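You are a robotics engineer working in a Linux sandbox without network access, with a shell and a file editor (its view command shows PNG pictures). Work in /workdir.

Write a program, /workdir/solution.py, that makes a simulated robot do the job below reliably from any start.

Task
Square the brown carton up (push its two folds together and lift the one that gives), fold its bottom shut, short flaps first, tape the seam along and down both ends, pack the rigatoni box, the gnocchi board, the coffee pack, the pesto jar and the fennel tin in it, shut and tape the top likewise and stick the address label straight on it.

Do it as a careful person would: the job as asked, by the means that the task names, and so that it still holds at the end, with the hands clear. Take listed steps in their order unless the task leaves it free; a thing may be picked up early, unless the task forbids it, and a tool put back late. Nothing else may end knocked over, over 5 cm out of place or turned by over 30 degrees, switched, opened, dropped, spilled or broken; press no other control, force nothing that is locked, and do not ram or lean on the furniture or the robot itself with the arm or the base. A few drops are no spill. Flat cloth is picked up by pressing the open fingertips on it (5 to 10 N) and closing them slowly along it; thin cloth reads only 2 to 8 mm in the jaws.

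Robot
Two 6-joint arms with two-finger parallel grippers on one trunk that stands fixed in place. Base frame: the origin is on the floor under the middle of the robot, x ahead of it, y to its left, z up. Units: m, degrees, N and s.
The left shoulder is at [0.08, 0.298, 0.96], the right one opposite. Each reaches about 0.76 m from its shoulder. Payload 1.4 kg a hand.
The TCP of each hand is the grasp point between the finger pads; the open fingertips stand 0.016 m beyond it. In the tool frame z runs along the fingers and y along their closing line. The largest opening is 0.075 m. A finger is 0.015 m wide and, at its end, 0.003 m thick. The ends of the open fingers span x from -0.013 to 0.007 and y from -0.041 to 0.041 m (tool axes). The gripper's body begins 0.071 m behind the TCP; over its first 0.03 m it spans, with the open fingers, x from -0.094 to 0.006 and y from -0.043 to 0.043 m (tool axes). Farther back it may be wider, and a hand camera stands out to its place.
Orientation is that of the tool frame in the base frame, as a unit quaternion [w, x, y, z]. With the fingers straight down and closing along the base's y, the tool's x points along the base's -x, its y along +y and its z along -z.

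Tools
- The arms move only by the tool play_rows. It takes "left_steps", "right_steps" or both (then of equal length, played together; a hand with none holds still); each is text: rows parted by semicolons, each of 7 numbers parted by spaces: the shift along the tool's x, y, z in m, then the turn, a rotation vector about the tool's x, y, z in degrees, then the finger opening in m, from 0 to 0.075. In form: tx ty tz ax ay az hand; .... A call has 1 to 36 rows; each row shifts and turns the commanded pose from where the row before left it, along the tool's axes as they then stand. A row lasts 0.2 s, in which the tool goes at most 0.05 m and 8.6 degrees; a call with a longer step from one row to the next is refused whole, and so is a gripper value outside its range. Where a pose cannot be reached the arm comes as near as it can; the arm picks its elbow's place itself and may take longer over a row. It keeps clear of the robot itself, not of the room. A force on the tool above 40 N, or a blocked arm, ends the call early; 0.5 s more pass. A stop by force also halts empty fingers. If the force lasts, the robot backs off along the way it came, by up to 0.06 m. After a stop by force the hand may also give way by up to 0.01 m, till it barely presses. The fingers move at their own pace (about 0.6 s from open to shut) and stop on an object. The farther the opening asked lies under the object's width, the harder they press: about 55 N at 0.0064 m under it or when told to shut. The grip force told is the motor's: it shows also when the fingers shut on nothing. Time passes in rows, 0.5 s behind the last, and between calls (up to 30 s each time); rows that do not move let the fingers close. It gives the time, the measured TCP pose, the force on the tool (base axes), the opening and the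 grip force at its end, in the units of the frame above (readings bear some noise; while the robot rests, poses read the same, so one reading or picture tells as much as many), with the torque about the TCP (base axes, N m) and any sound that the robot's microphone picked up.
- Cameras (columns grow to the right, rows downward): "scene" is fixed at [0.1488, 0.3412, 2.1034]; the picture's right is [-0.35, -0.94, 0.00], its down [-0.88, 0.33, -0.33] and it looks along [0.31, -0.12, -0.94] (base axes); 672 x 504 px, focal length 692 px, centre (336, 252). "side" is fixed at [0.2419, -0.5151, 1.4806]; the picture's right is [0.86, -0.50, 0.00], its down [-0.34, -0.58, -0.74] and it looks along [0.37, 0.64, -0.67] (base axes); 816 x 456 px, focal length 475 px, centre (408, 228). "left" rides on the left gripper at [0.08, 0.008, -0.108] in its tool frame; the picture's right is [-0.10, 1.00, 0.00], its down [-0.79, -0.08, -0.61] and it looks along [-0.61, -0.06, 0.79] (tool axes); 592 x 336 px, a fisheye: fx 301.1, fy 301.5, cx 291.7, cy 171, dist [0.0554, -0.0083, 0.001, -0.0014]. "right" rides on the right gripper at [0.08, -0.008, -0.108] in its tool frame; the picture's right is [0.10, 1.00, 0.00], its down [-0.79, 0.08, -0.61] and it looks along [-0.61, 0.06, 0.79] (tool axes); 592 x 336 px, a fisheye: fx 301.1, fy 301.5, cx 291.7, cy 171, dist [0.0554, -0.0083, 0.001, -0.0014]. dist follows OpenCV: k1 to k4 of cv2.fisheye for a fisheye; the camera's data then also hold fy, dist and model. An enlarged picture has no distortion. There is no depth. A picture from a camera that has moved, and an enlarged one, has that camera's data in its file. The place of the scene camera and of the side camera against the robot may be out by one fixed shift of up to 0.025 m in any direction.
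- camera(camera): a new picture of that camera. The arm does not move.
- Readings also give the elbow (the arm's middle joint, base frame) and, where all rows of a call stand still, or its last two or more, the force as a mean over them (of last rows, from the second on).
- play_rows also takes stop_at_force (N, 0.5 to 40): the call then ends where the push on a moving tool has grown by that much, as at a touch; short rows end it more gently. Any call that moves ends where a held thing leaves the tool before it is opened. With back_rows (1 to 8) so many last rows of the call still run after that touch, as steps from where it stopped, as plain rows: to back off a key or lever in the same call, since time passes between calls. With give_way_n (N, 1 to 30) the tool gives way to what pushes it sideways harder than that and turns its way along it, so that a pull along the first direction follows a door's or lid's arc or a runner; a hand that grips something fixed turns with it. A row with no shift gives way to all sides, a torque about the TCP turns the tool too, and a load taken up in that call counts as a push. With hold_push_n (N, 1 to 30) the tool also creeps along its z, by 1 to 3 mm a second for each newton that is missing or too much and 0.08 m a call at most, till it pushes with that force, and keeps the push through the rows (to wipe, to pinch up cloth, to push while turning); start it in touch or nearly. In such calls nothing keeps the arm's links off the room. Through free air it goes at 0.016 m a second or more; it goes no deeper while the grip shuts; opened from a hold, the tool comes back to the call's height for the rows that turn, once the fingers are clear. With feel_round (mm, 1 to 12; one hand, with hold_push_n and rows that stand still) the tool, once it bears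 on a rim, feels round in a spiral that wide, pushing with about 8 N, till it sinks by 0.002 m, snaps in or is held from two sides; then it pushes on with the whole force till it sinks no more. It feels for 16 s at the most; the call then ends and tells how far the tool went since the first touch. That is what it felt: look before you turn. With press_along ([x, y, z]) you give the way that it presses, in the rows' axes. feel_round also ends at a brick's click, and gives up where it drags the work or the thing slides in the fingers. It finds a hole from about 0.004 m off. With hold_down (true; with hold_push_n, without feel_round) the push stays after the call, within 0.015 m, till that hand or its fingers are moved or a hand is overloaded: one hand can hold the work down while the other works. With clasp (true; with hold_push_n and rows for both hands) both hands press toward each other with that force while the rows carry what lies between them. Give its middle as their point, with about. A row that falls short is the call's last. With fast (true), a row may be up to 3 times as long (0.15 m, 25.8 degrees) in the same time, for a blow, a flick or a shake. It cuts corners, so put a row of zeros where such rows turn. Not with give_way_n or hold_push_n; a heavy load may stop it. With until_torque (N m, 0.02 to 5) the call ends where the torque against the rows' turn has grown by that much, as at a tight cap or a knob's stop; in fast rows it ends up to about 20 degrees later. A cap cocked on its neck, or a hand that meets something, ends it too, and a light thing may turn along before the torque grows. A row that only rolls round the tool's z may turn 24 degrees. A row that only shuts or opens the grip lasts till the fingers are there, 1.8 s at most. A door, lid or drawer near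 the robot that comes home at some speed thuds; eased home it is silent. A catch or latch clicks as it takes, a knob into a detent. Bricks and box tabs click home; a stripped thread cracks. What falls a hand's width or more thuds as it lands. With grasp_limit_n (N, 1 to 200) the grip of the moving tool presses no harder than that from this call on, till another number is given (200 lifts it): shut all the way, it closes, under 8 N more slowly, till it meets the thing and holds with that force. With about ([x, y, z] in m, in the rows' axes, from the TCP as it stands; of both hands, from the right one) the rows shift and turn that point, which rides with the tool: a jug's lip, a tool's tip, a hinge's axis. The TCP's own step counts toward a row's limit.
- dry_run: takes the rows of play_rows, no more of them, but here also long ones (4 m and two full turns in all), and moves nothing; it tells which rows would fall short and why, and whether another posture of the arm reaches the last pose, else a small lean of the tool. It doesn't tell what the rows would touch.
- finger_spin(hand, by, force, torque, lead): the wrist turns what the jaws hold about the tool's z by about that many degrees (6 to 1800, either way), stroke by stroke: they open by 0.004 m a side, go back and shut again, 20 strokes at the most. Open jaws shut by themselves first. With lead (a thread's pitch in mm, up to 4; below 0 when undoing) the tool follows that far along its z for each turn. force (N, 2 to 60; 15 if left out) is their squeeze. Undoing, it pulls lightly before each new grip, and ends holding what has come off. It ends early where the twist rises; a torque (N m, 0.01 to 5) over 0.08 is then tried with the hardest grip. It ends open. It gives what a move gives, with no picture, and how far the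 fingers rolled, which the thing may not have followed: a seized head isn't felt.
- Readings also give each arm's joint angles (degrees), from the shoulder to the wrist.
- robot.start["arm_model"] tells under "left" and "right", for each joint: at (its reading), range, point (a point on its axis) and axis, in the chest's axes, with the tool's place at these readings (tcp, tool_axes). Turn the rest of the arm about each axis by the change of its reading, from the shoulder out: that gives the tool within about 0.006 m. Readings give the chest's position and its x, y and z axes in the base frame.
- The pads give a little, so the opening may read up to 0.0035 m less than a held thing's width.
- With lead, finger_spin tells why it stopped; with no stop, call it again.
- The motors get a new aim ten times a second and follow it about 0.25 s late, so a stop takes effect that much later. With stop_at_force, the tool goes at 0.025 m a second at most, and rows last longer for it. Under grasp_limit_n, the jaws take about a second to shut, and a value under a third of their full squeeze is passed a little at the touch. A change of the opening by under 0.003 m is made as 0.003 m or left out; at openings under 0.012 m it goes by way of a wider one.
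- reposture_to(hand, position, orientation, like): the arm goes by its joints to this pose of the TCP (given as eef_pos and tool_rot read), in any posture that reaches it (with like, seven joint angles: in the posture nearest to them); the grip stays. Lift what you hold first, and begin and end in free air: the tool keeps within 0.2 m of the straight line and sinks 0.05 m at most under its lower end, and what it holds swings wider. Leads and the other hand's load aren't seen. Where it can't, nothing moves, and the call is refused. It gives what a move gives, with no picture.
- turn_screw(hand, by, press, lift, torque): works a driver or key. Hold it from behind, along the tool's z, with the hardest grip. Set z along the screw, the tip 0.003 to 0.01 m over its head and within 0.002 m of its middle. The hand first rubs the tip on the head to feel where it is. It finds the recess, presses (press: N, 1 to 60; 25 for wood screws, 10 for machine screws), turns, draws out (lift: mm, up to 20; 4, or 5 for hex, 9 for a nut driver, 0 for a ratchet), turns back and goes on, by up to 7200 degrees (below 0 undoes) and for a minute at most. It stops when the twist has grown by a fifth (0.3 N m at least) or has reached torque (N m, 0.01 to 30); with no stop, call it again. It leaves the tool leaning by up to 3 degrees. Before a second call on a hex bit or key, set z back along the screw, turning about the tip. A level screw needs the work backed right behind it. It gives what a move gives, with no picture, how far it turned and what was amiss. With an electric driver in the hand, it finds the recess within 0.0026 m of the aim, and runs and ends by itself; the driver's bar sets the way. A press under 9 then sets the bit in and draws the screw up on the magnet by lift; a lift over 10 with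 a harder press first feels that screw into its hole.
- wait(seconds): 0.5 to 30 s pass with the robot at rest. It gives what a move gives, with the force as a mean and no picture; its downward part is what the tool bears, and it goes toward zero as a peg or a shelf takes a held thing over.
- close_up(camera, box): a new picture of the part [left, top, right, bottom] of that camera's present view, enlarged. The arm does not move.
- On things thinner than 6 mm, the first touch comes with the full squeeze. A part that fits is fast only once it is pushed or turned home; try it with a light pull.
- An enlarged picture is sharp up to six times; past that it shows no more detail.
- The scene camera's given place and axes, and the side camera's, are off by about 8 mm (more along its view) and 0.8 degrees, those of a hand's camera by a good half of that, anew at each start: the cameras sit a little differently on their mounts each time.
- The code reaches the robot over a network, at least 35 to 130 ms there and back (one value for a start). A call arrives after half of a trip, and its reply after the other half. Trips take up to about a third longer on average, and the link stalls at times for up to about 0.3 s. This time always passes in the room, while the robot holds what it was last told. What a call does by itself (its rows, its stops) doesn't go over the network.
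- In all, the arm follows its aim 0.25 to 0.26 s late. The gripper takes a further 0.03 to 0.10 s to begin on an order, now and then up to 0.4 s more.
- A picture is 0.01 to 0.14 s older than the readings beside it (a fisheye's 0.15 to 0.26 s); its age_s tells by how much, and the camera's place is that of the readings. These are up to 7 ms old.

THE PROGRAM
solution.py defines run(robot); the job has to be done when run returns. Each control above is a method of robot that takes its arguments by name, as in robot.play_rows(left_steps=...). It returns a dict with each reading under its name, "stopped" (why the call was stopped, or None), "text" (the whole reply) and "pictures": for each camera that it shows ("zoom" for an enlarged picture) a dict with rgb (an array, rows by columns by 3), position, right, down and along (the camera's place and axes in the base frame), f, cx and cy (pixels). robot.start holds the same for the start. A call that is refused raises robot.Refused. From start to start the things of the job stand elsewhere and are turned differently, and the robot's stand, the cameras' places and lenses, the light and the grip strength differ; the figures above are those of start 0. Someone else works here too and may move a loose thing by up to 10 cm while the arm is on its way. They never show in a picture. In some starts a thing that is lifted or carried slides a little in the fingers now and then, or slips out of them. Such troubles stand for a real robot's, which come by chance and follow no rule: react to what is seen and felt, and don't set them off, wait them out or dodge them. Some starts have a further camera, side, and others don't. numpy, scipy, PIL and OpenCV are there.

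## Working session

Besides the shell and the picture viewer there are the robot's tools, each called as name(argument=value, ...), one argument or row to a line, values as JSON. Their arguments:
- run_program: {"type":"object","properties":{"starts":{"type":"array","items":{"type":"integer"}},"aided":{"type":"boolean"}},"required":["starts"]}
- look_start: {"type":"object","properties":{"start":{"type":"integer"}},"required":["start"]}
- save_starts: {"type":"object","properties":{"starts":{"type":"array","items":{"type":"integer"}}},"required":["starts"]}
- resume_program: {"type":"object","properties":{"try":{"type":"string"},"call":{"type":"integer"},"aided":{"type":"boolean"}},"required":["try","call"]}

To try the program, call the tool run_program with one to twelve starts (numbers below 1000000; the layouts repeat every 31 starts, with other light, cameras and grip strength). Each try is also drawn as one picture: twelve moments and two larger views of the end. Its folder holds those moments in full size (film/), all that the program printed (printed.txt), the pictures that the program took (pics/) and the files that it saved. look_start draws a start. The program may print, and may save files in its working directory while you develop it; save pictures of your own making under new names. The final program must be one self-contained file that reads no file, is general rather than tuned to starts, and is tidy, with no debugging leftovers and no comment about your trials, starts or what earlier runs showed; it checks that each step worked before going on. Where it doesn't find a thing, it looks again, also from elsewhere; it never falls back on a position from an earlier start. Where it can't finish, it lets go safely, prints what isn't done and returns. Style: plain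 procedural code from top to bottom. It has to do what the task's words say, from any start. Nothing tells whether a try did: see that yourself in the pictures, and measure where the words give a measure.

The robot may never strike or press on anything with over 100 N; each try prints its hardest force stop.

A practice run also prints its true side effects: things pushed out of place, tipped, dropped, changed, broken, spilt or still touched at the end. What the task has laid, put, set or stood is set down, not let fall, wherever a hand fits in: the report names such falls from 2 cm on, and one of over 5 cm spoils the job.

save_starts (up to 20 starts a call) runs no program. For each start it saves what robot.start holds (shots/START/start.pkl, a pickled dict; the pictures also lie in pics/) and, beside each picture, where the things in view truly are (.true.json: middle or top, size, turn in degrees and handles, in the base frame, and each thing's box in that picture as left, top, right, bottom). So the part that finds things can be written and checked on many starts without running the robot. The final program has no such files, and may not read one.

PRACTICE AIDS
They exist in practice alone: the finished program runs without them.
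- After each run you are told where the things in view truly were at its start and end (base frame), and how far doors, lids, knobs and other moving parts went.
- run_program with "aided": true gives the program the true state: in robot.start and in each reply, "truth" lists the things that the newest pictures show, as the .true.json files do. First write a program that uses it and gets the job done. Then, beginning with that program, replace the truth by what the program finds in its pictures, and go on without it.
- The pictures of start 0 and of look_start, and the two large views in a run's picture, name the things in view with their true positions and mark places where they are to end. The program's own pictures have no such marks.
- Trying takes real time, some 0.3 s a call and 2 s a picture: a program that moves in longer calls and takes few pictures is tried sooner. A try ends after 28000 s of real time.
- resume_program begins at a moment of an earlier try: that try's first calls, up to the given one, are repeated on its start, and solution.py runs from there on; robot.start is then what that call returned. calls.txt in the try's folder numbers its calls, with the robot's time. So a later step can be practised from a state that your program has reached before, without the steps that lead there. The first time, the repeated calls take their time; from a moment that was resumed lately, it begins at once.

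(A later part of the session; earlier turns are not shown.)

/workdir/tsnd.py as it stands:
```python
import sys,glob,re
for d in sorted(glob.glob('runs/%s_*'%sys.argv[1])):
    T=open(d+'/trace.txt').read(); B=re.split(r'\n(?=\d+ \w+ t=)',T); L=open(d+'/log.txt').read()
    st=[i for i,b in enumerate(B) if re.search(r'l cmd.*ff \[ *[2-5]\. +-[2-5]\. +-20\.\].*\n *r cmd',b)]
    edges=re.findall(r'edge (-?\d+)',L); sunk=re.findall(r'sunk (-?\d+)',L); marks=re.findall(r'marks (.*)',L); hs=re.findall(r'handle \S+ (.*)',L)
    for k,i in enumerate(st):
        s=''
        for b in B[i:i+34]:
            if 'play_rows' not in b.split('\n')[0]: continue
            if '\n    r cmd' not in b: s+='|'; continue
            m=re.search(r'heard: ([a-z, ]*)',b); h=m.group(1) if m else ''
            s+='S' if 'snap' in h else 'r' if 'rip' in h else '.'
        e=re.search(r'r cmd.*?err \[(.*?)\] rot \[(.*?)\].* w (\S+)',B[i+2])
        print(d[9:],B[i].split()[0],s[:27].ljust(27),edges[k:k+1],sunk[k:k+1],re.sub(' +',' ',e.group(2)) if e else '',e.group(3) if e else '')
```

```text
Not done (the carton is not to be seen as it should stand): standing it bottom up, folding the bottom, taping the bottom, turning it over, packing, folding the top, taping the top, sticking the label on.

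start 66: the program ran to its end; ended at 1115 s after 581 calls; force stops 0; side effects: none; picture: runs/063_start66/film.png
truly, at the start (base frame, m): brown carton middle [0.384, 0.064, 0.742], turned -94.0 degrees; rigatoni box middle [0.603, 0.278, 0.761], turned 72.0 degrees; brown carton inside top [0.334, 0.067, 0.828], turned -94.0 degrees; gnocchi board middle [0.373, 0.404, 0.748], turned 76.0 degrees; coffee pack middle [0.591, -0.049, 0.76], turned 176.0 degrees; pesto jar middle [0.583, 0.465, 0.766], turned 62.0 degrees; fennel tin middle [0.32, 0.289, 0.76], turned -2.0 degrees; address label middle [0.738, -0.242, 0.815], turned -79.0 degrees; brown carton back bottom flap middle [0.273, -0.099, 0.752], turned to 0.0 degrees (shut 90.0, open 0.0); brown carton front bottom flap middle [0.285, 0.071, 0.742], turned to 0.0 degrees (shut 90.0, open 0.0); brown carton back wall middle [0.372, -0.106, 0.752], turned to 178.0 degrees (shut 90.0, open 0.0); brown carton left bottom flap middle [0.292, 0.105, 0.749], turned to 0.0 degrees (shut 90.0, open 0.0); brown carton left wall middle [0.386, 0.099, 0.749], turned to 2.0 degrees (shut 90.0, open 0.0); brown carton left top flap middle [0.481, 0.092, 0.749], turned to 0.0 degrees (shut 90.0, open 0.0); brown carton back top flap middle [0.47, -0.113, 0.752], turned to 0.0 degrees (shut 90.0, open 0.0); brown carton front top flap middle [0.482, 0.056, 0.742], turned to 0.0 degrees (shut 90.0, open 0.0)
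truly, at the end (base frame, m): brown carton middle [0.553, -0.027, 0.797], turned -104.0 degrees; rigatoni box middle [0.508, -0.043, 0.768], turned -104.0 degrees; brown carton inside top [0.469, -0.006, 0.748], turned -104.0 degrees; gnocchi board middle [0.438, -0.026, 0.755], turned -104.0 degrees; coffee pack middle [0.441, -0.022, 0.783], turned 77.0 degrees; pesto jar middle [0.461, 0.065, 0.774], turned 32.0 degrees; fennel tin middle [0.526, 0.05, 0.767], turned 70.0 degrees; address label middle [0.51, -0.008, 0.855], turned -14.0 degrees; brown carton right wall middle [0.438, -0.124, 0.797], turned to 89.8 degrees (shut 90.0, open 0.0); brown carton right top flap middle [0.449, -0.082, 0.849], turned to 90.0 degrees (shut 90.0, open 0.0); red tape gun middle [0.435, -0.402, 0.769], turned 14.0 degrees; brown carton back wall middle [0.384, 0.015, 0.797], turned to 90.2 degrees (shut 90.0, open 0.0); brown carton back top flap middle [0.426, 0.004, 0.853], turned to 90.2 degrees (shut 90.0, open 0.0); brown carton left top flap middle [0.488, 0.07, 0.849], turned to 90.0 degrees (shut 90.0, open 0.0); brown carton left wall middle [0.498, 0.112, 0.797], turned to 89.8 degrees (shut 90.0, open 0.0)
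truly, parts that move: brown carton back bottom flap turns from 90 (shut) to 0 (open) degrees: 0 at the start, 0 to 90.3 on the way, 90 at the end; brown carton front bottom flap turns from 90 (shut) to 0 (open) degrees: 0 at the start, 0 to 90.3 on the way, 90 at the end; brown carton back wall turns from 90 (shut) to 0 (open) degrees: 178 at the start, 45 to 178 on the way, 90.2 at the end; brown carton left bottom flap turns from 90 (shut) to 0 (open) degrees: 0 at the start, 0 to 118.1 on the way, 89.7 at the end; brown carton left wall turns from 90 (shut) to 0 (open) degrees: 2 at the start, 2 to 135 on the way, 89.8 at the end; brown carton left top flap turns from 90 (shut) to 0 (open) degrees: 0 at the start, 0 to 118.5 on the way, 90 at the end; brown carton back top flap turns from 90 (shut) to 0 (open) degrees: 0 at the start, -14.2 to 90.3 on the way, 90.2 at the end; brown carton front top flap turns from 90 (shut) to 0 (open) degrees: 0 at the start, -8.9 to 90.3 on the way, 90.2 at the end

start 67: the program ran to its end; ended at 1046 s after 567 calls; force stops 0; side effects: none; picture: runs/063_start67/film.png
truly, at the start (base frame, m): brown carton middle [0.411, -0.04, 0.742], turned -81.0 degrees; rigatoni box middle [0.316, 0.289, 0.761], turned 110.0 degrees; brown carton inside top [0.362, -0.048, 0.828], turned -81.0 degrees; gnocchi board middle [0.551, 0.234, 0.748], turned 78.0 degrees; coffee pack middle [0.479, 0.403, 0.76], turned 135.0 degrees; pesto jar middle [0.35, 0.148, 0.766], turned -111.0 degrees; fennel tin middle [0.453, 0.223, 0.76], turned -18.0 degrees; address label middle [0.717, -0.269, 0.815], turned -60.0 degrees; brown carton front bottom flap middle [0.313, -0.055, 0.742], turned to 0.0 degrees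 (shut 90.0, open 0.0); brown carton left bottom flap middle [0.312, -0.02, 0.749], turned to 0.0 degrees (shut 90.0, open 0.0); brown carton left wall middle [0.405, -0.005, 0.749], turned to 2.0 degrees (shut 90.0, open 0.0); brown carton back bottom flap middle [0.339, -0.223, 0.752], turned to 0.0 degrees (shut 90.0, open 0.0); brown carton back wall middle [0.437, -0.208, 0.752], turned to 178.0 degrees (shut 90.0, open 0.0); brown carton right bottom flap middle [0.348, -0.257, 0.745], turned to -0.0 degrees (shut 90.0, open 0.0); brown carton right wall middle [0.442, -0.243, 0.745], turned to 2.0 degrees (shut 90.0, open 0.0); brown carton left top flap middle [0.499, 0.009, 0.749], turned to 0.0 degrees (shut 90.0, open 0.0)
truly, at the end (base frame, m): brown carton middle [0.552, -0.063, 0.797], turned -104.0 degrees; rigatoni box middle [0.507, -0.079, 0.768], turned 79.0 degrees; brown carton inside top [0.468, -0.041, 0.748], turned -104.0 degrees; gnocchi board middle [0.44, -0.058, 0.795], turned 77.0 degrees; coffee pack middle [0.44, -0.06, 0.766], turned 77.0 degrees; pesto jar middle [0.528, 0.01, 0.774], turned -92.0 degrees; fennel tin middle [0.46, 0.029, 0.767], turned 20.0 degrees; address label middle [0.505, -0.05, 0.855], turned -15.0 degrees; brown carton right top flap middle [0.448, -0.117, 0.849], turned to 89.9 degrees (shut 90.0, open 0.0); brown carton right wall middle [0.437, -0.159, 0.797], turned to 89.9 degrees (shut 90.0, open 0.0); red tape gun middle [0.396, -0.461, 0.769], turned 14.0 degrees; brown carton back top flap middle [0.425, -0.03, 0.853], turned to 90.2 degrees (shut 90.0, open 0.0); brown carton back wall middle [0.383, -0.02, 0.797], turned to 90.1 degrees (shut 90.0, open 0.0); brown carton right bottom flap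 middle [0.448, -0.117, 0.745], turned to 89.7 degrees (shut 90.0, open 0.0); brown carton left top flap middle [0.487, 0.035, 0.849], turned to 89.9 degrees (shut 90.0, open 0.0); brown carton left wall middle [0.498, 0.077, 0.797], turned to 89.9 degrees (shut 90.0, open 0.0)
truly, parts that move: brown carton front bottom flap turns from 90 (shut) to 0 (open) degrees: 0 at the start, 0 to 90.3 on the way, 90 at the end; brown carton left bottom flap turns from 90 (shut) to 0 (open) degrees: 0 at the start, 0 to 118.7 on the way, 89.7 at the end; brown carton left wall turns from 90 (shut) to 0 (open) degrees: 2 at the start, 2 to 135 on the way, 89.9 at the end; brown carton back bottom flap turns from 90 (shut) to 0 (open) degrees: 0 at the start, 0 to 90.3 on the way, 90 at the end; brown carton back wall turns from 90 (shut) to 0 (open) degrees: 178 at the start, 45 to 178 on the way, 90.1 at the end; brown carton right bottom flap turns from 90 (shut) to 0 (open) degrees: -0 at the start, -0 to 116.3 on the way, 89.7 at the end; brown carton right wall turns from 90 (shut) to 0 (open) degrees: 2 at the start, 2 to 135 on the way, 89.9 at the end; brown carton left top flap turns from 90 (shut) to 0 (open) degrees: 0 at the start, 0 to 116.6 on the way, 89.9 at the end

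start 68: the program ran to its end; ended at 1273 s after 652 calls; force stops 0; side effects: none; picture: runs/063_start68/film.png
truly, at the start (base frame, m): rigatoni box middle [0.415, 0.199, 0.761], turned -72.0 degrees; brown carton inside top [0.425, -0.091, 0.828], turned -114.0 degrees; gnocchi board middle [0.556, 0.33, 0.748], turned 3.0 degrees; coffee pack middle [0.301, 0.316, 0.76], turned -29.0 degrees; pesto jar middle [0.47, 0.079, 0.766], turned 148.0 degrees; fennel tin middle [0.558, 0.22, 0.76], turned 62.0 degrees; address label middle [0.731, -0.326, 0.815], turned -105.0 degrees; brown carton left bottom flap middle [0.397, -0.041, 0.749], turned to 0.0 degrees (shut 90.0, open 0.0); red tape gun middle [0.439, -0.516, 0.769], turned 10.0 degrees; brown carton right bottom flap middle [0.301, -0.261, 0.745], turned to -0.0 degrees (shut 90.0, open 0.0); brown carton right wall middle [0.388, -0.299, 0.745], turned to 2.0 degrees (shut 90.0, open 0.0); brown carton front bottom flap middle [0.38, -0.072, 0.742], turned to 0.0 degrees (shut 90.0, open 0.0); brown carton back bottom flap middle [0.312, -0.227, 0.752], turned to 0.0 degrees (shut 90.0, open 0.0); brown carton back wall middle [0.402, -0.267, 0.752], turned to 178.0 degrees (shut 90.0, open 0.0); brown carton right top flap middle [0.475, -0.337, 0.745], turned to -0.0 degrees (shut 90.0, open 0.0); brown carton back top flap middle [0.493, -0.306, 0.752], turned to 0.0 degrees (shut 90.0, open 0.0)
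truly, at the end (base frame, m): brown carton middle [0.544, -0.052, 0.797], turned -104.0 degrees; rigatoni box middle [0.434, -0.049, 0.768], turned -103.0 degrees; brown carton inside top [0.46, -0.031, 0.748], turned -104.0 degrees; gnocchi board middle [0.431, -0.048, 0.797], turned -104.0 degrees; coffee pack middle [0.501, -0.063, 0.766], turned -105.0 degrees; pesto jar middle [0.526, 0.027, 0.774], turned -170.0 degrees; fennel tin middle [0.454, 0.038, 0.767], turned 99.0 degrees; address label middle [0.507, -0.038, 0.855], turned -14.0 degrees; brown carton right top flap middle [0.441, -0.108, 0.849], turned to 89.9 degrees (shut 90.0, open 0.0); brown carton right wall middle [0.431, -0.15, 0.797], turned to 89.8 degrees (shut 90.0, open 0.0); brown carton back top flap middle [0.418, -0.021, 0.853], turned to 90.2 degrees (shut 90.0, open 0.0); brown carton back wall middle [0.376, -0.011, 0.797], turned to 90.2 degrees (shut 90.0, open 0.0); brown carton left top flap middle [0.479, 0.045, 0.849], turned to 89.9 degrees (shut 90.0, open 0.0); brown carton left wall middle [0.489, 0.087, 0.797], turned to 89.8 degrees (shut 90.0, open 0.0); brown carton front top flap middle [0.503, -0.042, 0.853], turned to 90.2 degrees (shut 90.0, open 0.0); red tape gun middle [0.446, -0.511, 0.769], turned 14.0 degrees
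truly, parts that move: brown carton left bottom flap turns from 90 (shut) to 0 (open) degrees: 0 at the start, 0 to 117.6 on the way, 89.7 at the end; brown carton right bottom flap turns from 90 (shut) to 0 (open) degrees: -0 at the start, -0 to 119.1 on the way, 89.7 at the end; brown carton right wall turns from 90 (shut) to 0 (open) degrees: 2 at the start, 2 to 135 on the way, 89.8 at the end; brown carton front bottom flap turns from 90 (shut) to 0 (open) degrees: 0 at the start, 0 to 90.3 on the way, 90 at the end; brown carton back bottom flap turns from 90 (shut) to 0 (open) degrees: 0 at the start, 0 to 90.3 on the way, 90 at the end; brown carton back wall turns from 90 (shut) to 0 (open) degrees: 178 at the start, 45 to 178 on the way, 90.2 at the end; brown carton right top flap turns from 90 (shut) to 0 (open) degrees: -0 at the start, -0 to 119.3 on the way, 89.9 at the end; brown carton back top flap turns from 90 (shut) to 0 (open) degrees: 0 at the start, -14 to 90.3 on the way, 90.2 at the end
Stopped: the tape is not cut

start 69: the program ran to its end; ended at 1778 s after 900 calls; force stops 0; side effects: none; picture: runs/063_start69/film.png
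truly, at the start (base frame, m): rigatoni box middle [0.367, 0.136, 0.761], turned -170.0 degrees; brown carton inside top [0.372, -0.113, 0.828], turned -101.0 degrees; gnocchi board middle [0.416, 0.263, 0.748], turned 7.0 degrees; coffee pack middle [0.626, -0.042, 0.76], turned -127.0 degrees; pesto jar middle [0.566, 0.331, 0.766], turned -179.0 degrees; fennel tin middle [0.57, 0.213, 0.76], turned 171.0 degrees; address label middle [0.676, -0.366, 0.815], turned -107.0 degrees; brown carton left bottom flap middle [0.335, -0.069, 0.749], turned to 0.0 degrees (shut 90.0, open 0.0); brown carton front bottom flap middle [0.324, -0.103, 0.742], turned to 0.0 degrees (shut 90.0, open 0.0); brown carton left wall middle [0.428, -0.088, 0.749], turned to 2.0 degrees (shut 90.0, open 0.0); brown carton back bottom flap middle [0.291, -0.27, 0.752], turned to 0.0 degrees (shut 90.0, open 0.0); brown carton back wall middle [0.388, -0.289, 0.752], turned to 178.0 degrees (shut 90.0, open 0.0); brown carton right bottom flap middle [0.288, -0.305, 0.745], turned to -0.0 degrees (shut 90.0, open 0.0); brown carton left top flap middle [0.521, -0.106, 0.749], turned to 0.0 degrees (shut 90.0, open 0.0); brown carton front top flap middle [0.518, -0.141, 0.742], turned to 0.0 degrees (shut 90.0, open 0.0); brown carton right wall middle [0.381, -0.324, 0.745], turned to 2.0 degrees (shut 90.0, open 0.0)
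truly, at the end (base frame, m): brown carton middle [0.559, -0.051, 0.797], turned -101.0 degrees; rigatoni box middle [0.522, -0.071, 0.768], turned 78.0 degrees; brown carton inside top [0.474, -0.035, 0.748], turned -101.0 degrees; gnocchi board middle [0.45, -0.059, 0.755], turned -100.0 degrees; coffee pack middle [0.45, -0.051, 0.783], turned -100.0 degrees; fennel tin middle [0.532, 0.019, 0.767], turned -152.0 degrees; address label middle [0.509, -0.047, 0.855], turned -11.0 degrees; brown carton right top flap middle [0.459, -0.113, 0.849], turned to 89.9 degrees (shut 90.0, open 0.0); brown carton right wall middle [0.451, -0.155, 0.797], turned to 89.7 degrees (shut 90.0, open 0.0); brown carton back top flap middle [0.431, -0.028, 0.853], turned to 90.2 degrees (shut 90.0, open 0.0); brown carton back wall middle [0.388, -0.02, 0.797], turned to 90.3 degrees (shut 90.0, open 0.0); brown carton right bottom flap middle [0.459, -0.113, 0.745], turned to 89.7 degrees (shut 90.0, open 0.0); brown carton left top flap middle [0.488, 0.042, 0.849], turned to 89.9 degrees (shut 90.0, open 0.0); brown carton left wall middle [0.496, 0.084, 0.797], turned to 89.7 degrees (shut 90.0, open 0.0); red tape gun middle [0.451, -0.52, 0.769], turned 15.0 degrees; brown carton front top flap middle [0.517, -0.043, 0.853], turned to 90.2 degrees (shut 90.0, open 0.0)
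truly, parts that move: brown carton left bottom flap turns from 90 (shut) to 0 (open) degrees: 0 at the start, 0 to 111.8 on the way, 89.7 at the end; brown carton front bottom flap turns from 90 (shut) to 0 (open) degrees: 0 at the start, 0 to 90.3 on the way, 90 at the end; brown carton left wall turns from 90 (shut) to 0 (open) degrees: 2 at the start, 2 to 135 on the way, 89.7 at the end; brown carton back bottom flap turns from 90 (shut) to 0 (open) degrees: 0 at the start, 0 to 90.3 on the way, 90 at the end; brown carton back wall turns from 90 (shut) to 0 (open) degrees: 178 at the start, 45 to 178 on the way, 90.3 at the end; brown carton right bottom flap turns from 90 (shut) to 0 (open) degrees: -0 at the start, -0 to 120.4 on the way, 89.7 at the end; brown carton left top flap turns from 90 (shut) to 0 (open) degrees: 0 at the start, 0 to 114.9 on the way, 89.9 at the end; brown carton front top flap turns from 90 (shut) to 0 (open) degrees: 0 at the start, 0 to 90.3 on the way, 90.2 at the end
Stopped: stopped in row 6 (right hand): the held thing left the tool; the commanded pose is now the measured one

start 70: the program ran to its end; ended at 1070 s after 576 calls; force stops 0; side effects: none; picture: runs/063_start70/film.png
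truly, at the start (base frame, m): brown carton middle [0.41, -0.095, 0.742], turned -90.0 degrees; rigatoni box middle [0.367, 0.259, 0.761], turned 108.0 degrees; brown carton inside top [0.36, -0.095, 0.828], turned -90.0 degrees; gnocchi board middle [0.6, 0.081, 0.748], turned 179.0 degrees; coffee pack middle [0.478, 0.122, 0.76], turned -81.0 degrees; pesto jar middle [0.651, -0.061, 0.766], turned 5.0 degrees; fennel tin middle [0.588, 0.353, 0.76], turned -11.0 degrees; address label middle [0.635, -0.35, 0.815], turned -90.0 degrees; brown carton front bottom flap middle [0.311, -0.095, 0.742], turned to 0.0 degrees (shut 90.0, open 0.0); brown carton left bottom flap middle [0.315, -0.06, 0.749], turned to 0.0 degrees (shut 90.0, open 0.0); brown carton back bottom flap middle [0.311, -0.265, 0.752], turned to 0.0 degrees (shut 90.0, open 0.0); brown carton left wall middle [0.41, -0.06, 0.749], turned to 2.0 degrees (shut 90.0, open 0.0); brown carton back wall middle [0.41, -0.265, 0.752], turned to 178.0 degrees (shut 90.0, open 0.0); brown carton right bottom flap middle [0.315, -0.3, 0.745], turned to -0.0 degrees (shut 90.0, open 0.0); brown carton right wall middle [0.41, -0.3, 0.745], turned to 2.0 degrees (shut 90.0, open 0.0); brown carton left top flap middle [0.505, -0.06, 0.749], turned to 0.0 degrees (shut 90.0, open 0.0)
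truly, at the end (base frame, m): brown carton middle [0.553, -0.05, 0.797], turned -101.0 degrees; brown carton inside top [0.468, -0.033, 0.748], turned -101.0 degrees; gnocchi board middle [0.442, -0.05, 0.794], turned 79.0 degrees; coffee pack middle [0.444, -0.052, 0.766], turned -100.0 degrees; pesto jar middle [0.46, 0.036, 0.774], turned 91.0 degrees; fennel tin middle [0.526, 0.023, 0.767], turned 14.0 degrees; address label middle [0.503, -0.042, 0.855], turned -12.0 degrees; brown carton right top flap middle [0.452, -0.111, 0.849], turned to 89.9 degrees (shut 90.0, open 0.0); brown carton right wall middle [0.444, -0.153, 0.797], turned to 89.7 degrees (shut 90.0, open 0.0); brown carton back top flap middle [0.425, -0.025, 0.853], turned to 90.2 degrees (shut 90.0, open 0.0); brown carton back wall middle [0.382, -0.017, 0.797], turned to 90.3 degrees (shut 90.0, open 0.0); brown carton right bottom flap middle [0.452, -0.111, 0.745], turned to 89.7 degrees (shut 90.0, open 0.0); brown carton left top flap middle [0.483, 0.044, 0.849], turned to 89.9 degrees (shut 90.0, open 0.0); brown carton left wall middle [0.491, 0.086, 0.797], turned to 89.7 degrees (shut 90.0, open 0.0); red tape gun middle [0.441, -0.515, 0.769], turned 12.0 degrees; brown carton front top flap middle [0.51, -0.042, 0.853], turned to 90.2 degrees (shut 90.0, open 0.0)
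truly, parts that move: brown carton front bottom flap turns from 90 (shut) to 0 (open) degrees: 0 at the start, 0 to 90.3 on the way, 90 at the end; brown carton left bottom flap turns from 90 (shut) to 0 (open) degrees: 0 at the start, 0 to 116.8 on the way, 89.7 at the end; brown carton back bottom flap turns from 90 (shut) to 0 (open) degrees: 0 at the start, 0 to 90.3 on the way, 90 at the end; brown carton left wall turns from 90 (shut) to 0 (open) degrees: 2 at the start, 2 to 135 on the way, 89.7 at the end; brown carton back wall turns from 90 (shut) to 0 (open) degrees: 178 at the start, 45 to 178 on the way, 90.3 at the end; brown carton right bottom flap turns from 90 (shut) to 0 (open) degrees: -0 at the start, -0 to 115.1 on the way, 89.7 at the end; brown carton right wall turns from 90 (shut) to 0 (open) degrees: 2 at the start, 2 to 135 on the way, 89.7 at the end; brown carton left top flap turns from 90 (shut) to 0 (open) degrees: 0 at the start, 0 to 112.7 on the way, 89.9 at the end

start 71: the program ran to its end; ended at 1102 s after 589 calls; force stops 0; side effects: none; picture: runs/063_start71/film.png
truly, at the start (base frame, m): brown carton middle [0.41, -0.045, 0.742], turned -90.0 degrees; rigatoni box middle [0.591, 0.324, 0.761], turned 10.0 degrees; brown carton inside top [0.36, -0.045, 0.828], turned -90.0 degrees; gnocchi board middle [0.455, 0.44, 0.748], turned 12.0 degrees; coffee pack middle [0.386, 0.341, 0.76], turned -20.0 degrees; pesto jar middle [0.605, 0.144, 0.766], turned 67.0 degrees; fennel tin middle [0.623, 0.008, 0.76], turned -145.0 degrees; address label middle [0.635, -0.3, 0.815], turned -90.0 degrees; brown carton front bottom flap middle [0.311, -0.045, 0.742], turned to 0.0 degrees (shut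 90.0, open 0.0); brown carton back bottom flap middle [0.311, -0.215, 0.752], turned to 0.0 degrees (shut 90.0, open 0.0); brown carton left bottom flap middle [0.315, -0.01, 0.749], turned to 0.0 degrees (shut 90.0, open 0.0); brown carton back wall middle [0.41, -0.215, 0.752], turned to 178.0 degrees (shut 90.0, open 0.0); brown carton left wall middle [0.41, -0.01, 0.749], turned to 2.0 degrees (shut 90.0, open 0.0); brown carton right bottom flap middle [0.315, -0.25, 0.745], turned to -0.0 degrees (shut 90.0, open 0.0); brown carton right wall middle [0.41, -0.25, 0.745], turned to 2.0 degrees (shut 90.0, open 0.0); brown carton front top flap middle [0.509, -0.045, 0.742], turned to 0.0 degrees (shut 90.0, open 0.0)
truly, at the end (base frame, m): brown carton middle [0.55, -0.059, 0.797], turned -103.0 degrees; rigatoni box middle [0.437, -0.057, 0.784], turned -101.0 degrees; brown carton inside top [0.465, -0.039, 0.748], turned -103.0 degrees; gnocchi board middle [0.437, -0.058, 0.755], turned -103.0 degrees; coffee pack middle [0.505, -0.073, 0.766], turned -106.0 degrees; pesto jar middle [0.529, 0.021, 0.774], turned 113.0 degrees; fennel tin middle [0.459, 0.033, 0.767], turned -108.0 degrees; address label middle [0.501, -0.045, 0.855], turned -13.0 degrees; brown carton right top flap middle [0.447, -0.116, 0.849], turned to 89.9 degrees (shut 90.0, open 0.0); brown carton right wall middle [0.437, -0.158, 0.797], turned to 89.9 degrees (shut 90.0, open 0.0); brown carton back top flap middle [0.423, -0.029, 0.853], turned to 90.2 degrees (shut 90.0, open 0.0); brown carton back wall middle [0.38, -0.019, 0.797], turned to 90.1 degrees (shut 90.0, open 0.0); red tape gun middle [0.438, -0.461, 0.769], turned 12.0 degrees; brown carton right bottom flap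 middle [0.447, -0.116, 0.745], turned to 89.7 degrees (shut 90.0, open 0.0); brown carton left top flap middle [0.483, 0.038, 0.849], turned to 89.9 degrees (shut 90.0, open 0.0); brown carton left wall middle [0.493, 0.08, 0.797], turned to 89.9 degrees (shut 90.0, open 0.0)
truly, parts that move: brown carton front bottom flap turns from 90 (shut) to 0 (open) degrees: 0 at the start, 0 to 90.3 on the way, 90 at the end; brown carton back bottom flap turns from 90 (shut) to 0 (open) degrees: 0 at the start, 0 to 90.3 on the way, 90 at the end; brown carton left bottom flap turns from 90 (shut) to 0 (open) degrees: 0 at the start, 0 to 116.6 on the way, 89.7 at the end; brown carton back wall turns from 90 (shut) to 0 (open) degrees: 178 at the start, 45 to 178 on the way, 90.1 at the end; brown carton left wall turns from 90 (shut) to 0 (open) degrees: 2 at the start, 2 to 135 on the way, 89.9 at the end; brown carton right bottom flap turns from 90 (shut) to 0 (open) degrees: -0 at the start, -0 to 119 on the way, 89.7 at the end; brown carton right wall turns from 90 (shut) to 0 (open) degrees: 2 at the start, 2 to 135 on the way, 89.9 at the end; brown carton front top flap turns from 90 (shut) to 0 (open) degrees: 0 at the start, -9.2 to 90.3 on the way, 90.2 at the end
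Stopped: the fennel tin is not where it was seen

start 72: the program ran to its end; ended at 204 s after 112 calls; force stops 0; side effects: none; picture: runs/063_start72/film.png
truly, at the start (base frame, m): brown carton middle [0.492, 0.057, 0.742], turned -90.0 degrees; rigatoni box middle [0.4, 0.311, 0.761], turned -62.0 degrees; brown carton inside top [0.442, 0.057, 0.828], turned -90.0 degrees; gnocchi board middle [0.674, 0.436, 0.748], turned -103.0 degrees; coffee pack middle [0.517, 0.252, 0.76], turned -53.0 degrees; pesto jar middle [0.355, 0.433, 0.766], turned 137.0 degrees; fennel tin middle [0.578, 0.434, 0.76], turned -8.0 degrees; address label middle [0.811, -0.192, 0.815], turned -117.0 degrees; brown carton front bottom flap middle [0.393, 0.057, 0.742], turned to 0.0 degrees (shut 90.0, open 0.0); brown carton back bottom flap middle [0.393, -0.113, 0.752], turned to 0.0 degrees (shut 90.0, open 0.0); brown carton left bottom flap middle [0.397, 0.092, 0.749], turned to 0.0 degrees (shut 90.0, open 0.0); brown carton right bottom flap middle [0.397, -0.148, 0.745], turned to -0.0 degrees (shut 90.0, open 0.0); brown carton back wall middle [0.492, -0.113, 0.752], turned to 178.0 degrees (shut 90.0, open 0.0); brown carton left wall middle [0.492, 0.092, 0.749], turned to 2.0 degrees (shut 90.0, open 0.0); brown carton right wall middle [0.492, -0.149, 0.745], turned to 2.0 degrees (shut 90.0, open 0.0); brown carton front top flap middle [0.591, 0.057, 0.742], turned to 0.0 degrees (shut 90.0, open 0.0)
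truly, at the end (base frame, m): brown carton middle [0.497, 0.118, 0.742], turned -92.0 degrees; rigatoni box middle [0.4, 0.311, 0.761], turned -62.0 degrees; brown carton inside top [0.447, 0.12, 0.828], turned -92.0 degrees; gnocchi board middle [0.674, 0.436, 0.748], turned -103.0 degrees; coffee pack middle [0.517, 0.284, 0.76], turned -31.0 degrees; pesto jar middle [0.355, 0.433, 0.766], turned 137.0 degrees; fennel tin middle [0.578, 0.434, 0.76], turned -8.0 degrees; address label middle [0.811, -0.192, 0.815], turned -117.0 degrees; brown carton left bottom flap middle [0.403, 0.157, 0.749], turned to 0.0 degrees (shut 90.0, open 0.0); brown carton front bottom flap middle [0.398, 0.122, 0.742], turned to 0.0 degrees (shut 90.0, open 0.0); brown carton right bottom flap middle [0.394, -0.083, 0.745], turned to -0.0 degrees (shut 90.0, open 0.0); brown carton back bottom flap middle [0.392, -0.048, 0.752], turned to 0.0 degrees (shut 90.0, open 0.0); red tape gun middle [0.489, -0.416, 0.769], turned 10.0 degrees; brown carton left wall middle [0.498, 0.153, 0.749], turned to 2.0 degrees (shut 90.0, open 0.0)
truly, parts that move: brown carton front bottom flap turns from 90 (shut) to 0 (open) degrees: 0 at the start, 0 to 0 on the way, 0 at the end; brown carton back bottom flap turns from 90 (shut) to 0 (open) degrees: 0 at the start, 0 to 0 on the way, 0 at the end; brown carton left bottom flap turns from 90 (shut) to 0 (open) degrees: 0 at the start, 0 to 0 on the way, 0 at the end; brown carton right bottom flap turns from 90 (shut) to 0 (open) degrees: -0 at the start, -0 to -0 on the way, -0 at the end; brown carton back wall turns from 90 (shut) to 0 (open) degrees: 178 at the start, 178 to 178 on the way, 178 at the end; brown carton left wall turns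 from 90 (shut) to 0 (open) degrees: 2 at the start, 2 to 2 on the way, 2 at the end; brown carton right wall turns from 90 (shut) to 0 (open) degrees: 2 at the start, 2 to 2 on the way, 2 at the end; brown carton front top flap turns from 90 (shut) to 0 (open) degrees: 0 at the start, 0 to 0 on the way, 0 at the end
Not done (the folds do not give): squaring the carton up, standing it bottom up, folding the bottom, taping the bottom, turning it over, packing, folding the top, taping the top, sticking the label on.

start 73: the program ran to its end; ended at 1202 s after 642 calls; force stops 0; side effects: none; picture: runs/063_start73/film.png
truly, at the start (base frame, m): brown carton middle [0.46, 0.055, 0.742], turned -90.0 degrees; rigatoni box middle [0.422, 0.464, 0.761], turned 96.0 degrees; brown carton inside top [0.41, 0.055, 0.828], turned -90.0 degrees; gnocchi board middle [0.649, 0.255, 0.748], turned -138.0 degrees; coffee pack middle [0.635, 0.397, 0.76], turned -99.0 degrees; pesto jar middle [0.368, 0.305, 0.766], turned -78.0 degrees; fennel tin middle [0.498, 0.319, 0.76], turned 101.0 degrees; address label middle [0.685, -0.2, 0.815], turned -90.0 degrees; brown carton back bottom flap middle [0.361, -0.115, 0.752], turned to 0.0 degrees (shut 90.0, open 0.0); brown carton right bottom flap middle [0.365, -0.15, 0.745], turned to -0.0 degrees (shut 90.0, open 0.0); brown carton front bottom flap middle [0.361, 0.055, 0.742], turned to 0.0 degrees (shut 90.0, open 0.0); brown carton left bottom flap middle [0.365, 0.09, 0.749], turned to 0.0 degrees (shut 90.0, open 0.0); brown carton back wall middle [0.46, -0.115, 0.752], turned to 178.0 degrees (shut 90.0, open 0.0); brown carton left wall middle [0.46, 0.09, 0.749], turned to 2.0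 degrees (shut 90.0, open 0.0); brown carton right wall middle [0.46, -0.15, 0.745], turned to 2.0 degrees (shut 90.0, open 0.0); brown carton left top flap middle [0.555, 0.09, 0.749], turned to 0.0 degrees (shut 90.0, open 0.0)
truly, at the end (base frame, m): brown carton middle [0.478, -0.016, 0.797], turned -114.0 degrees; rigatoni box middle [0.428, -0.026, 0.768], turned -114.0 degrees; brown carton inside top [0.399, 0.02, 0.748], turned -114.0 degrees; gnocchi board middle [0.369, 0.008, 0.794], turned 67.0 degrees; coffee pack middle [0.367, 0.003, 0.766], turned 67.0 degrees; pesto jar middle [0.468, 0.059, 0.774], turned -68.0 degrees; fennel tin middle [0.403, 0.088, 0.767], turned 114.0 degrees; address label middle [0.438, 0.005, 0.855], turned -25.0 degrees; brown carton right wall middle [0.348, -0.091, 0.797], turned to 89.8 degrees (shut 90.0, open 0.0); brown carton right top flap middle [0.366, -0.052, 0.849], turned to 89.9 degrees (shut 90.0, open 0.0); brown carton back wall middle [0.32, 0.055, 0.797], turned to 90.2 degrees (shut 90.0, open 0.0); brown carton back top flap middle [0.359, 0.037, 0.853], turned to 90.1 degrees (shut 90.0, open 0.0); brown carton left top flap middle [0.431, 0.091, 0.849], turned to 89.9 degrees (shut 90.0, open 0.0); brown carton left wall middle [0.449, 0.13, 0.797], turned to 89.8 degrees (shut 90.0, open 0.0); brown carton right bottom flap middle [0.366, -0.052, 0.745], turned to 89.7 degrees (shut 90.0, open 0.0); brown carton back bottom flap middle [0.359, 0.037, 0.742], turned to 90.0 degrees (shut 90.0, open 0.0)
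truly, parts that move: brown carton back bottom flap turns from 90 (shut) to 0 (open) degrees: 0 at the start, 0 to 90.3 on the way, 90 at the end; brown carton right bottom flap turns from 90 (shut) to 0 (open) degrees: -0 at the start, -0 to 117.8 on the way, 89.7 at the end; brown carton front bottom flap turns from 90 (shut) to 0 (open) degrees: 0 at the start, 0 to 90.3 on the way, 90 at the end; brown carton left bottom flap turns from 90 (shut) to 0 (open) degrees: 0 at the start, 0 to 120.5 on the way, 89.7 at the end; brown carton back wall turns from 90 (shut) to 0 (open) degrees: 178 at the start, 45 to 178 on the way, 90.2 at the end; brown carton left wall turns from 90 (shut) to 0 (open) degrees: 2 at the start, 2 to 135 on the way, 89.8 at the end; brown carton right wall turns from 90 (shut) to 0 (open) degrees: 2 at the start, 2 to 135 on the way, 89.8 at the end; brown carton left top flap turns from 90 (shut) to 0 (open) degrees: 0 at the start, 0 to 118.2 on the way, 89.9 at the end
Stopped: out of reach

start 74: the program ran to its end; ended at 1152 s after 600 calls; force stops 0; side effects: none; picture: runs/063_start74/film.png
truly, at the start (base frame, m): brown carton middle [0.424, -0.096, 0.742], turned -84.0 degrees; rigatoni box middle [0.628, 0.295, 0.761], turned 133.0 degrees; brown carton inside top [0.375, -0.101, 0.828], turned -84.0 degrees; gnocchi board middle [0.408, 0.353, 0.748], turned -166.0 degrees; coffee pack middle [0.618, 0.135, 0.76], turned -126.0 degrees; pesto jar middle [0.665, -0.054, 0.766], turned -176.0 degrees; fennel tin middle [0.473, 0.201, 0.76], turned 58.0 degrees; address label middle [0.797, -0.295, 0.815], turned -123.0 degrees; brown carton front bottom flap middle [0.326, -0.107, 0.742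], turned to 0.0 degrees (shut 90.0, open 0.0); brown carton left bottom flap middle [0.326, -0.071, 0.749], turned to 0.0 degrees (shut 90.0, open 0.0); brown carton back bottom flap middle [0.344, -0.275, 0.752], turned to 0.0 degrees (shut 90.0, open 0.0); brown carton left wall middle [0.42, -0.061, 0.749], turned to 2.0 degrees (shut 90.0, open 0.0); brown carton right bottom flap middle [0.352, -0.31, 0.745], turned to -0.0 degrees (shut 90.0, open 0.0); brown carton back wall middle [0.443, -0.265, 0.752], turned to 178.0 degrees (shut 90.0, open 0.0); brown carton right wall middle [0.446, -0.3, 0.745], turned to 2.0 degrees (shut 90.0, open 0.0); brown carton left top flap middle [0.514, -0.05, 0.749], turned to 0.0 degrees (shut 90.0, open 0.0)
truly, at the end (base frame, m): brown carton middle [0.541, -0.02, 0.797], turned -104.0 degrees; rigatoni box middle [0.498, -0.037, 0.768], turned 75.0 degrees; brown carton inside top [0.457, 0.001, 0.748], turned -104.0 degrees; coffee pack middle [0.429, -0.016, 0.783], turned -104.0 degrees; pesto jar middle [0.449, 0.073, 0.774], turned -116.0 degrees; fennel tin middle [0.514, 0.06, 0.767], turned 97.0 degrees; address label middle [0.499, 0.0, 0.855], turned -13.0 degrees; brown carton right wall middle [0.428, -0.118, 0.797], turned to 89.8 degrees (shut 90.0, open 0.0); brown carton right top flap middle [0.438, -0.076, 0.849], turned to 89.9 degrees (shut 90.0, open 0.0); brown carton back wall middle [0.372, 0.021, 0.797], turned to 90.2 degrees (shut 90.0, open 0.0); brown carton back top flap middle [0.414, 0.01, 0.853], turned to 90.2 degrees (shut 90.0, open 0.0); brown carton left top flap middle [0.475, 0.077, 0.849], turned to 89.9 degrees (shut 90.0, open 0.0); brown carton left wall middle [0.485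, 0.119, 0.797], turned to 89.8 degrees (shut 90.0, open 0.0); brown carton right bottom flap middle [0.438, -0.076, 0.745], turned to 89.7 degrees (shut 90.0, open 0.0)
truly, parts that move: brown carton front bottom flap turns from 90 (shut) to 0 (open) degrees: 0 at the start, 0 to 90.3 on the way, 90 at the end; brown carton left bottom flap turns from 90 (shut) to 0 (open) degrees: 0 at the start, 0 to 114.5 on the way, 89.7 at the end; brown carton back bottom flap turns from 90 (shut) to 0 (open) degrees: 0 at the start, 0 to 90.3 on the way, 90 at the end; brown carton left wall turns from 90 (shut) to 0 (open) degrees: 2 at the start, 2 to 135 on the way, 89.8 at the end; brown carton right bottom flap turns from 90 (shut) to 0 (open) degrees: -0 at the start, -0 to 116.4 on the way, 89.7 at the end; brown carton back wall turns from 90 (shut) to 0 (open) degrees: 178 at the start, 45 to 178 on the way, 90.2 at the end; brown carton right wall turns from 90 (shut) to 0 (open) degrees: 2 at the start, 2 to 135 on the way, 89.8 at the end; brown carton left top flap turns from 90 (shut) to 0 (open) degrees: 0 at the start, 0 to 115.8 on the way, 89.9 at the end
Stopped: stopped in row 4 (left hand): the held thing left the tool; the commanded pose is now the measured one
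Stopped: the pesto jar is not where it was seen
```

```bash
cd /workdir; cat l2.sh; cat t2.sh; echo; cat runs/063_start65/log.txt | cut -c1-200; echo ------; cat runs/063_start72/log.txt | cut -c1-200; python3 tsnd.py 063 | cut -c1-220
```

```text
#!/bin/bash
# l2.sh run_start from to [width]
sed -n "/$2/,/$3/p" /workdir/runs/${1/_/_start}/log.txt | grep -av '^[0-9]*:[a-z][a-z0-9]*$\|^PRINT.*stopped in\|^EASED' | sed 's/  */ /g; s/\. / /g; s/\.\]/]/g; s/\[ /[/g; s/ [0-9]*s>/>/; s/; the commanded.*//; s/(the readings.*//; s/stopped in //; s/ hand)/)/; s/the force on the tool passed its limit at/F/; s/Stopped: //; s/is not where it was seen/moved/; s/\(\.[0-9][0-9]\)[0-9]*/\1/g' | cut -c1-110 | paste -sd'|' | cut -c1-${4:-1500}
#!/bin/bash
# t2.sh run_start from to : compact trace
awk -v a=$2 -v b=$3 '/^[0-9]+ /{n=$1; if(n>=a&&n<=b) printf "\n%d",n; next} n>=a&&n<=b{printf " %s",$0}' /workdir/runs/${1/_/_start}/trace.txt | sed 's/  */ /g; s/\. / /g; s/\.\]/]/g; s/\[ /[/g; s/ \]/]/g; s/ w [^q]*q \[[^]]*\]//g; s/ rot \[[^]]*\]//g; s/ cmd//g; s/ err/ e/g; s/\b0\././g; s/-0\b/0/g; s/!! None//' | grep -v '^[0-9]*$' | cut -c1-${4:-200}

cal [-11.486   2.002   0.   ] 0.4 [array([-0.6,  0.5,  0.5,  2.7, -1.2,  0.1]), array([-0.5, -0.1,  1.1,  1.1, -2.2, -2.9])]
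gun 1.44 1.56
<s0 50 64s>
room 4 26 [ 0.  0. -0.] 0
low 0
L62 47,-9/-10 s0.75 a20 rw=20
L74 47,-9/-10 s0.79
<s1 74 125s>
79:hang
PRINT 91 Not done (the carton is not to be seen as it should stand): standing it bottom up, folding the bottom, taping the bottom, turning it over, packing, folding the top, taping the top, sticking t
stand_on_flaps stand_up locate locate
EASED left 88 tried [0.17 0.3  1.06] [-17. -36. 108. 100.  63. -82.] 29deg 0mm
END 95 206.2
------
cal [-6.296 -0.013  0.   ] 0.4 [array([-0.1, -0.1,  0.5,  2.2,  1.1,  4.4]), array([ 0.8,  0. ,  0.2, -0.3,  2.1, -2.8])]
gun 0.19 0.44
gun 0.61 1.17
gun 0.62 1.17
gun 0.15 0.43
gun 1.64 1.54
<s0 58 94s>
room 0 22 [0. 0. 0.] 0
low 0
L70 48,-1/0 s0.93 a2
room 0 5 [0. 0. 0.] 0
low 0
L82 49,0/-0 s0.90 a2
room 0 5 [ 0.  0. -0.] 0
low 0
L94 49,2/-1 s0.93 a2
room 0 5 [ 0.  0. -0.] 0
low 0
L106 49,3/-2 s0.93 a2
room 0 5 [ 0.  0. -0.] 0
PRINT 106 Not done (the folds do not give): squaring the carton up, standing it bottom up, folding the bottom, taping the bottom, turning it over, packing, folding the top, taping the top, sticking th
square_up need
END 112 203.4
start62 173 ..r.r.r..rrrr|rrrr.||..rr.r ['14'] ['-1']  1. -1. 1. 0.0221
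start62 544 r.rr..r..rrrr|rrrr.||r.r..r ['12'] ['9']  1. -0. 1. 0.0221
start63 184 r.rr..r..rr.r|r.rr.||..r.r. ['15'] ['2']  1. -0. 0. 0.0218
start63 499 SSrr..r..rr.r|rrrr.||..rr.r ['15'] ['1']  1. -1. 1. 0.0218
start66 165 ..rrr.r..rrrr|rrr.r||..rrr. ['13'] ['-7']  1. -1. 1. 0.0221
start66 482 rSr.r.r..rrr.|rrr.r||..rrr. ['16'] ['2']  1. -1. 1. 0.0223
start67 164 ..rrr.r..rr.r|rrrr.||..rr.r ['12'] ['-5']  1. -1. 0. 0.0221
start67 468 r.Srr.r.r.r.r|rrrr.||..rr.r ['11'] ['-8']  1. -0. 1. 0.0219
start68 184 .rrr..r..rrrr|rrr.r||..rr.r ['11'] ['-0']  1. -1. 1. 0.0219
start68 487 r.....S......|.....||...... ['10'] ['-2']  1. -1. 1. 0.0219
start68 553 r.Srr.r..rr.r|rrrrr||..r.r. ['10'] ['-6']  1. -1. 1. 0.0219
start69 206 ..rrr.r.rr.rr|rrr..||..S.r. ['15'] ['-7']  1. -0. 1. 0.0223
start70 163 r.rr..r..rr.r|rrrr.||..rr.r ['10'] ['1']  1. -1. 0. 0.0220
start70 477 rS.rr.r..rr.r|rrrr.||..rrr. ['11'] ['-5']  1. -1. 1. 0.0220
start71 165 ..rrr.r..rr.r|rrrrr||..rrr. ['9'] ['-5']  1. -1. 0. 0.0219
start71 490 rS.rr.r..rr.r|rrr.r||..rr.r ['9'] ['-3']  1. -1. 1. 0.0219
start73 181 r.rrr.r..rr.r|rrr.r||..r.r. ['15'] ['7']  1. -0. 0. 0.0220
start73 513 r.rr..r..rr.r|rrr.r||..r..r ['11'] ['4'] 1. 0. 1. 0.0220
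start74 163 r.rr..r..rrr.|rrr.r||..rrr. ['9'] ['4']  1. -0. 0. 0.0219
start74 501 r.rrr.r..rrrr|rrrrr||..r.rS ['13'] ['6']  1. -1. 1. 0.0219
```

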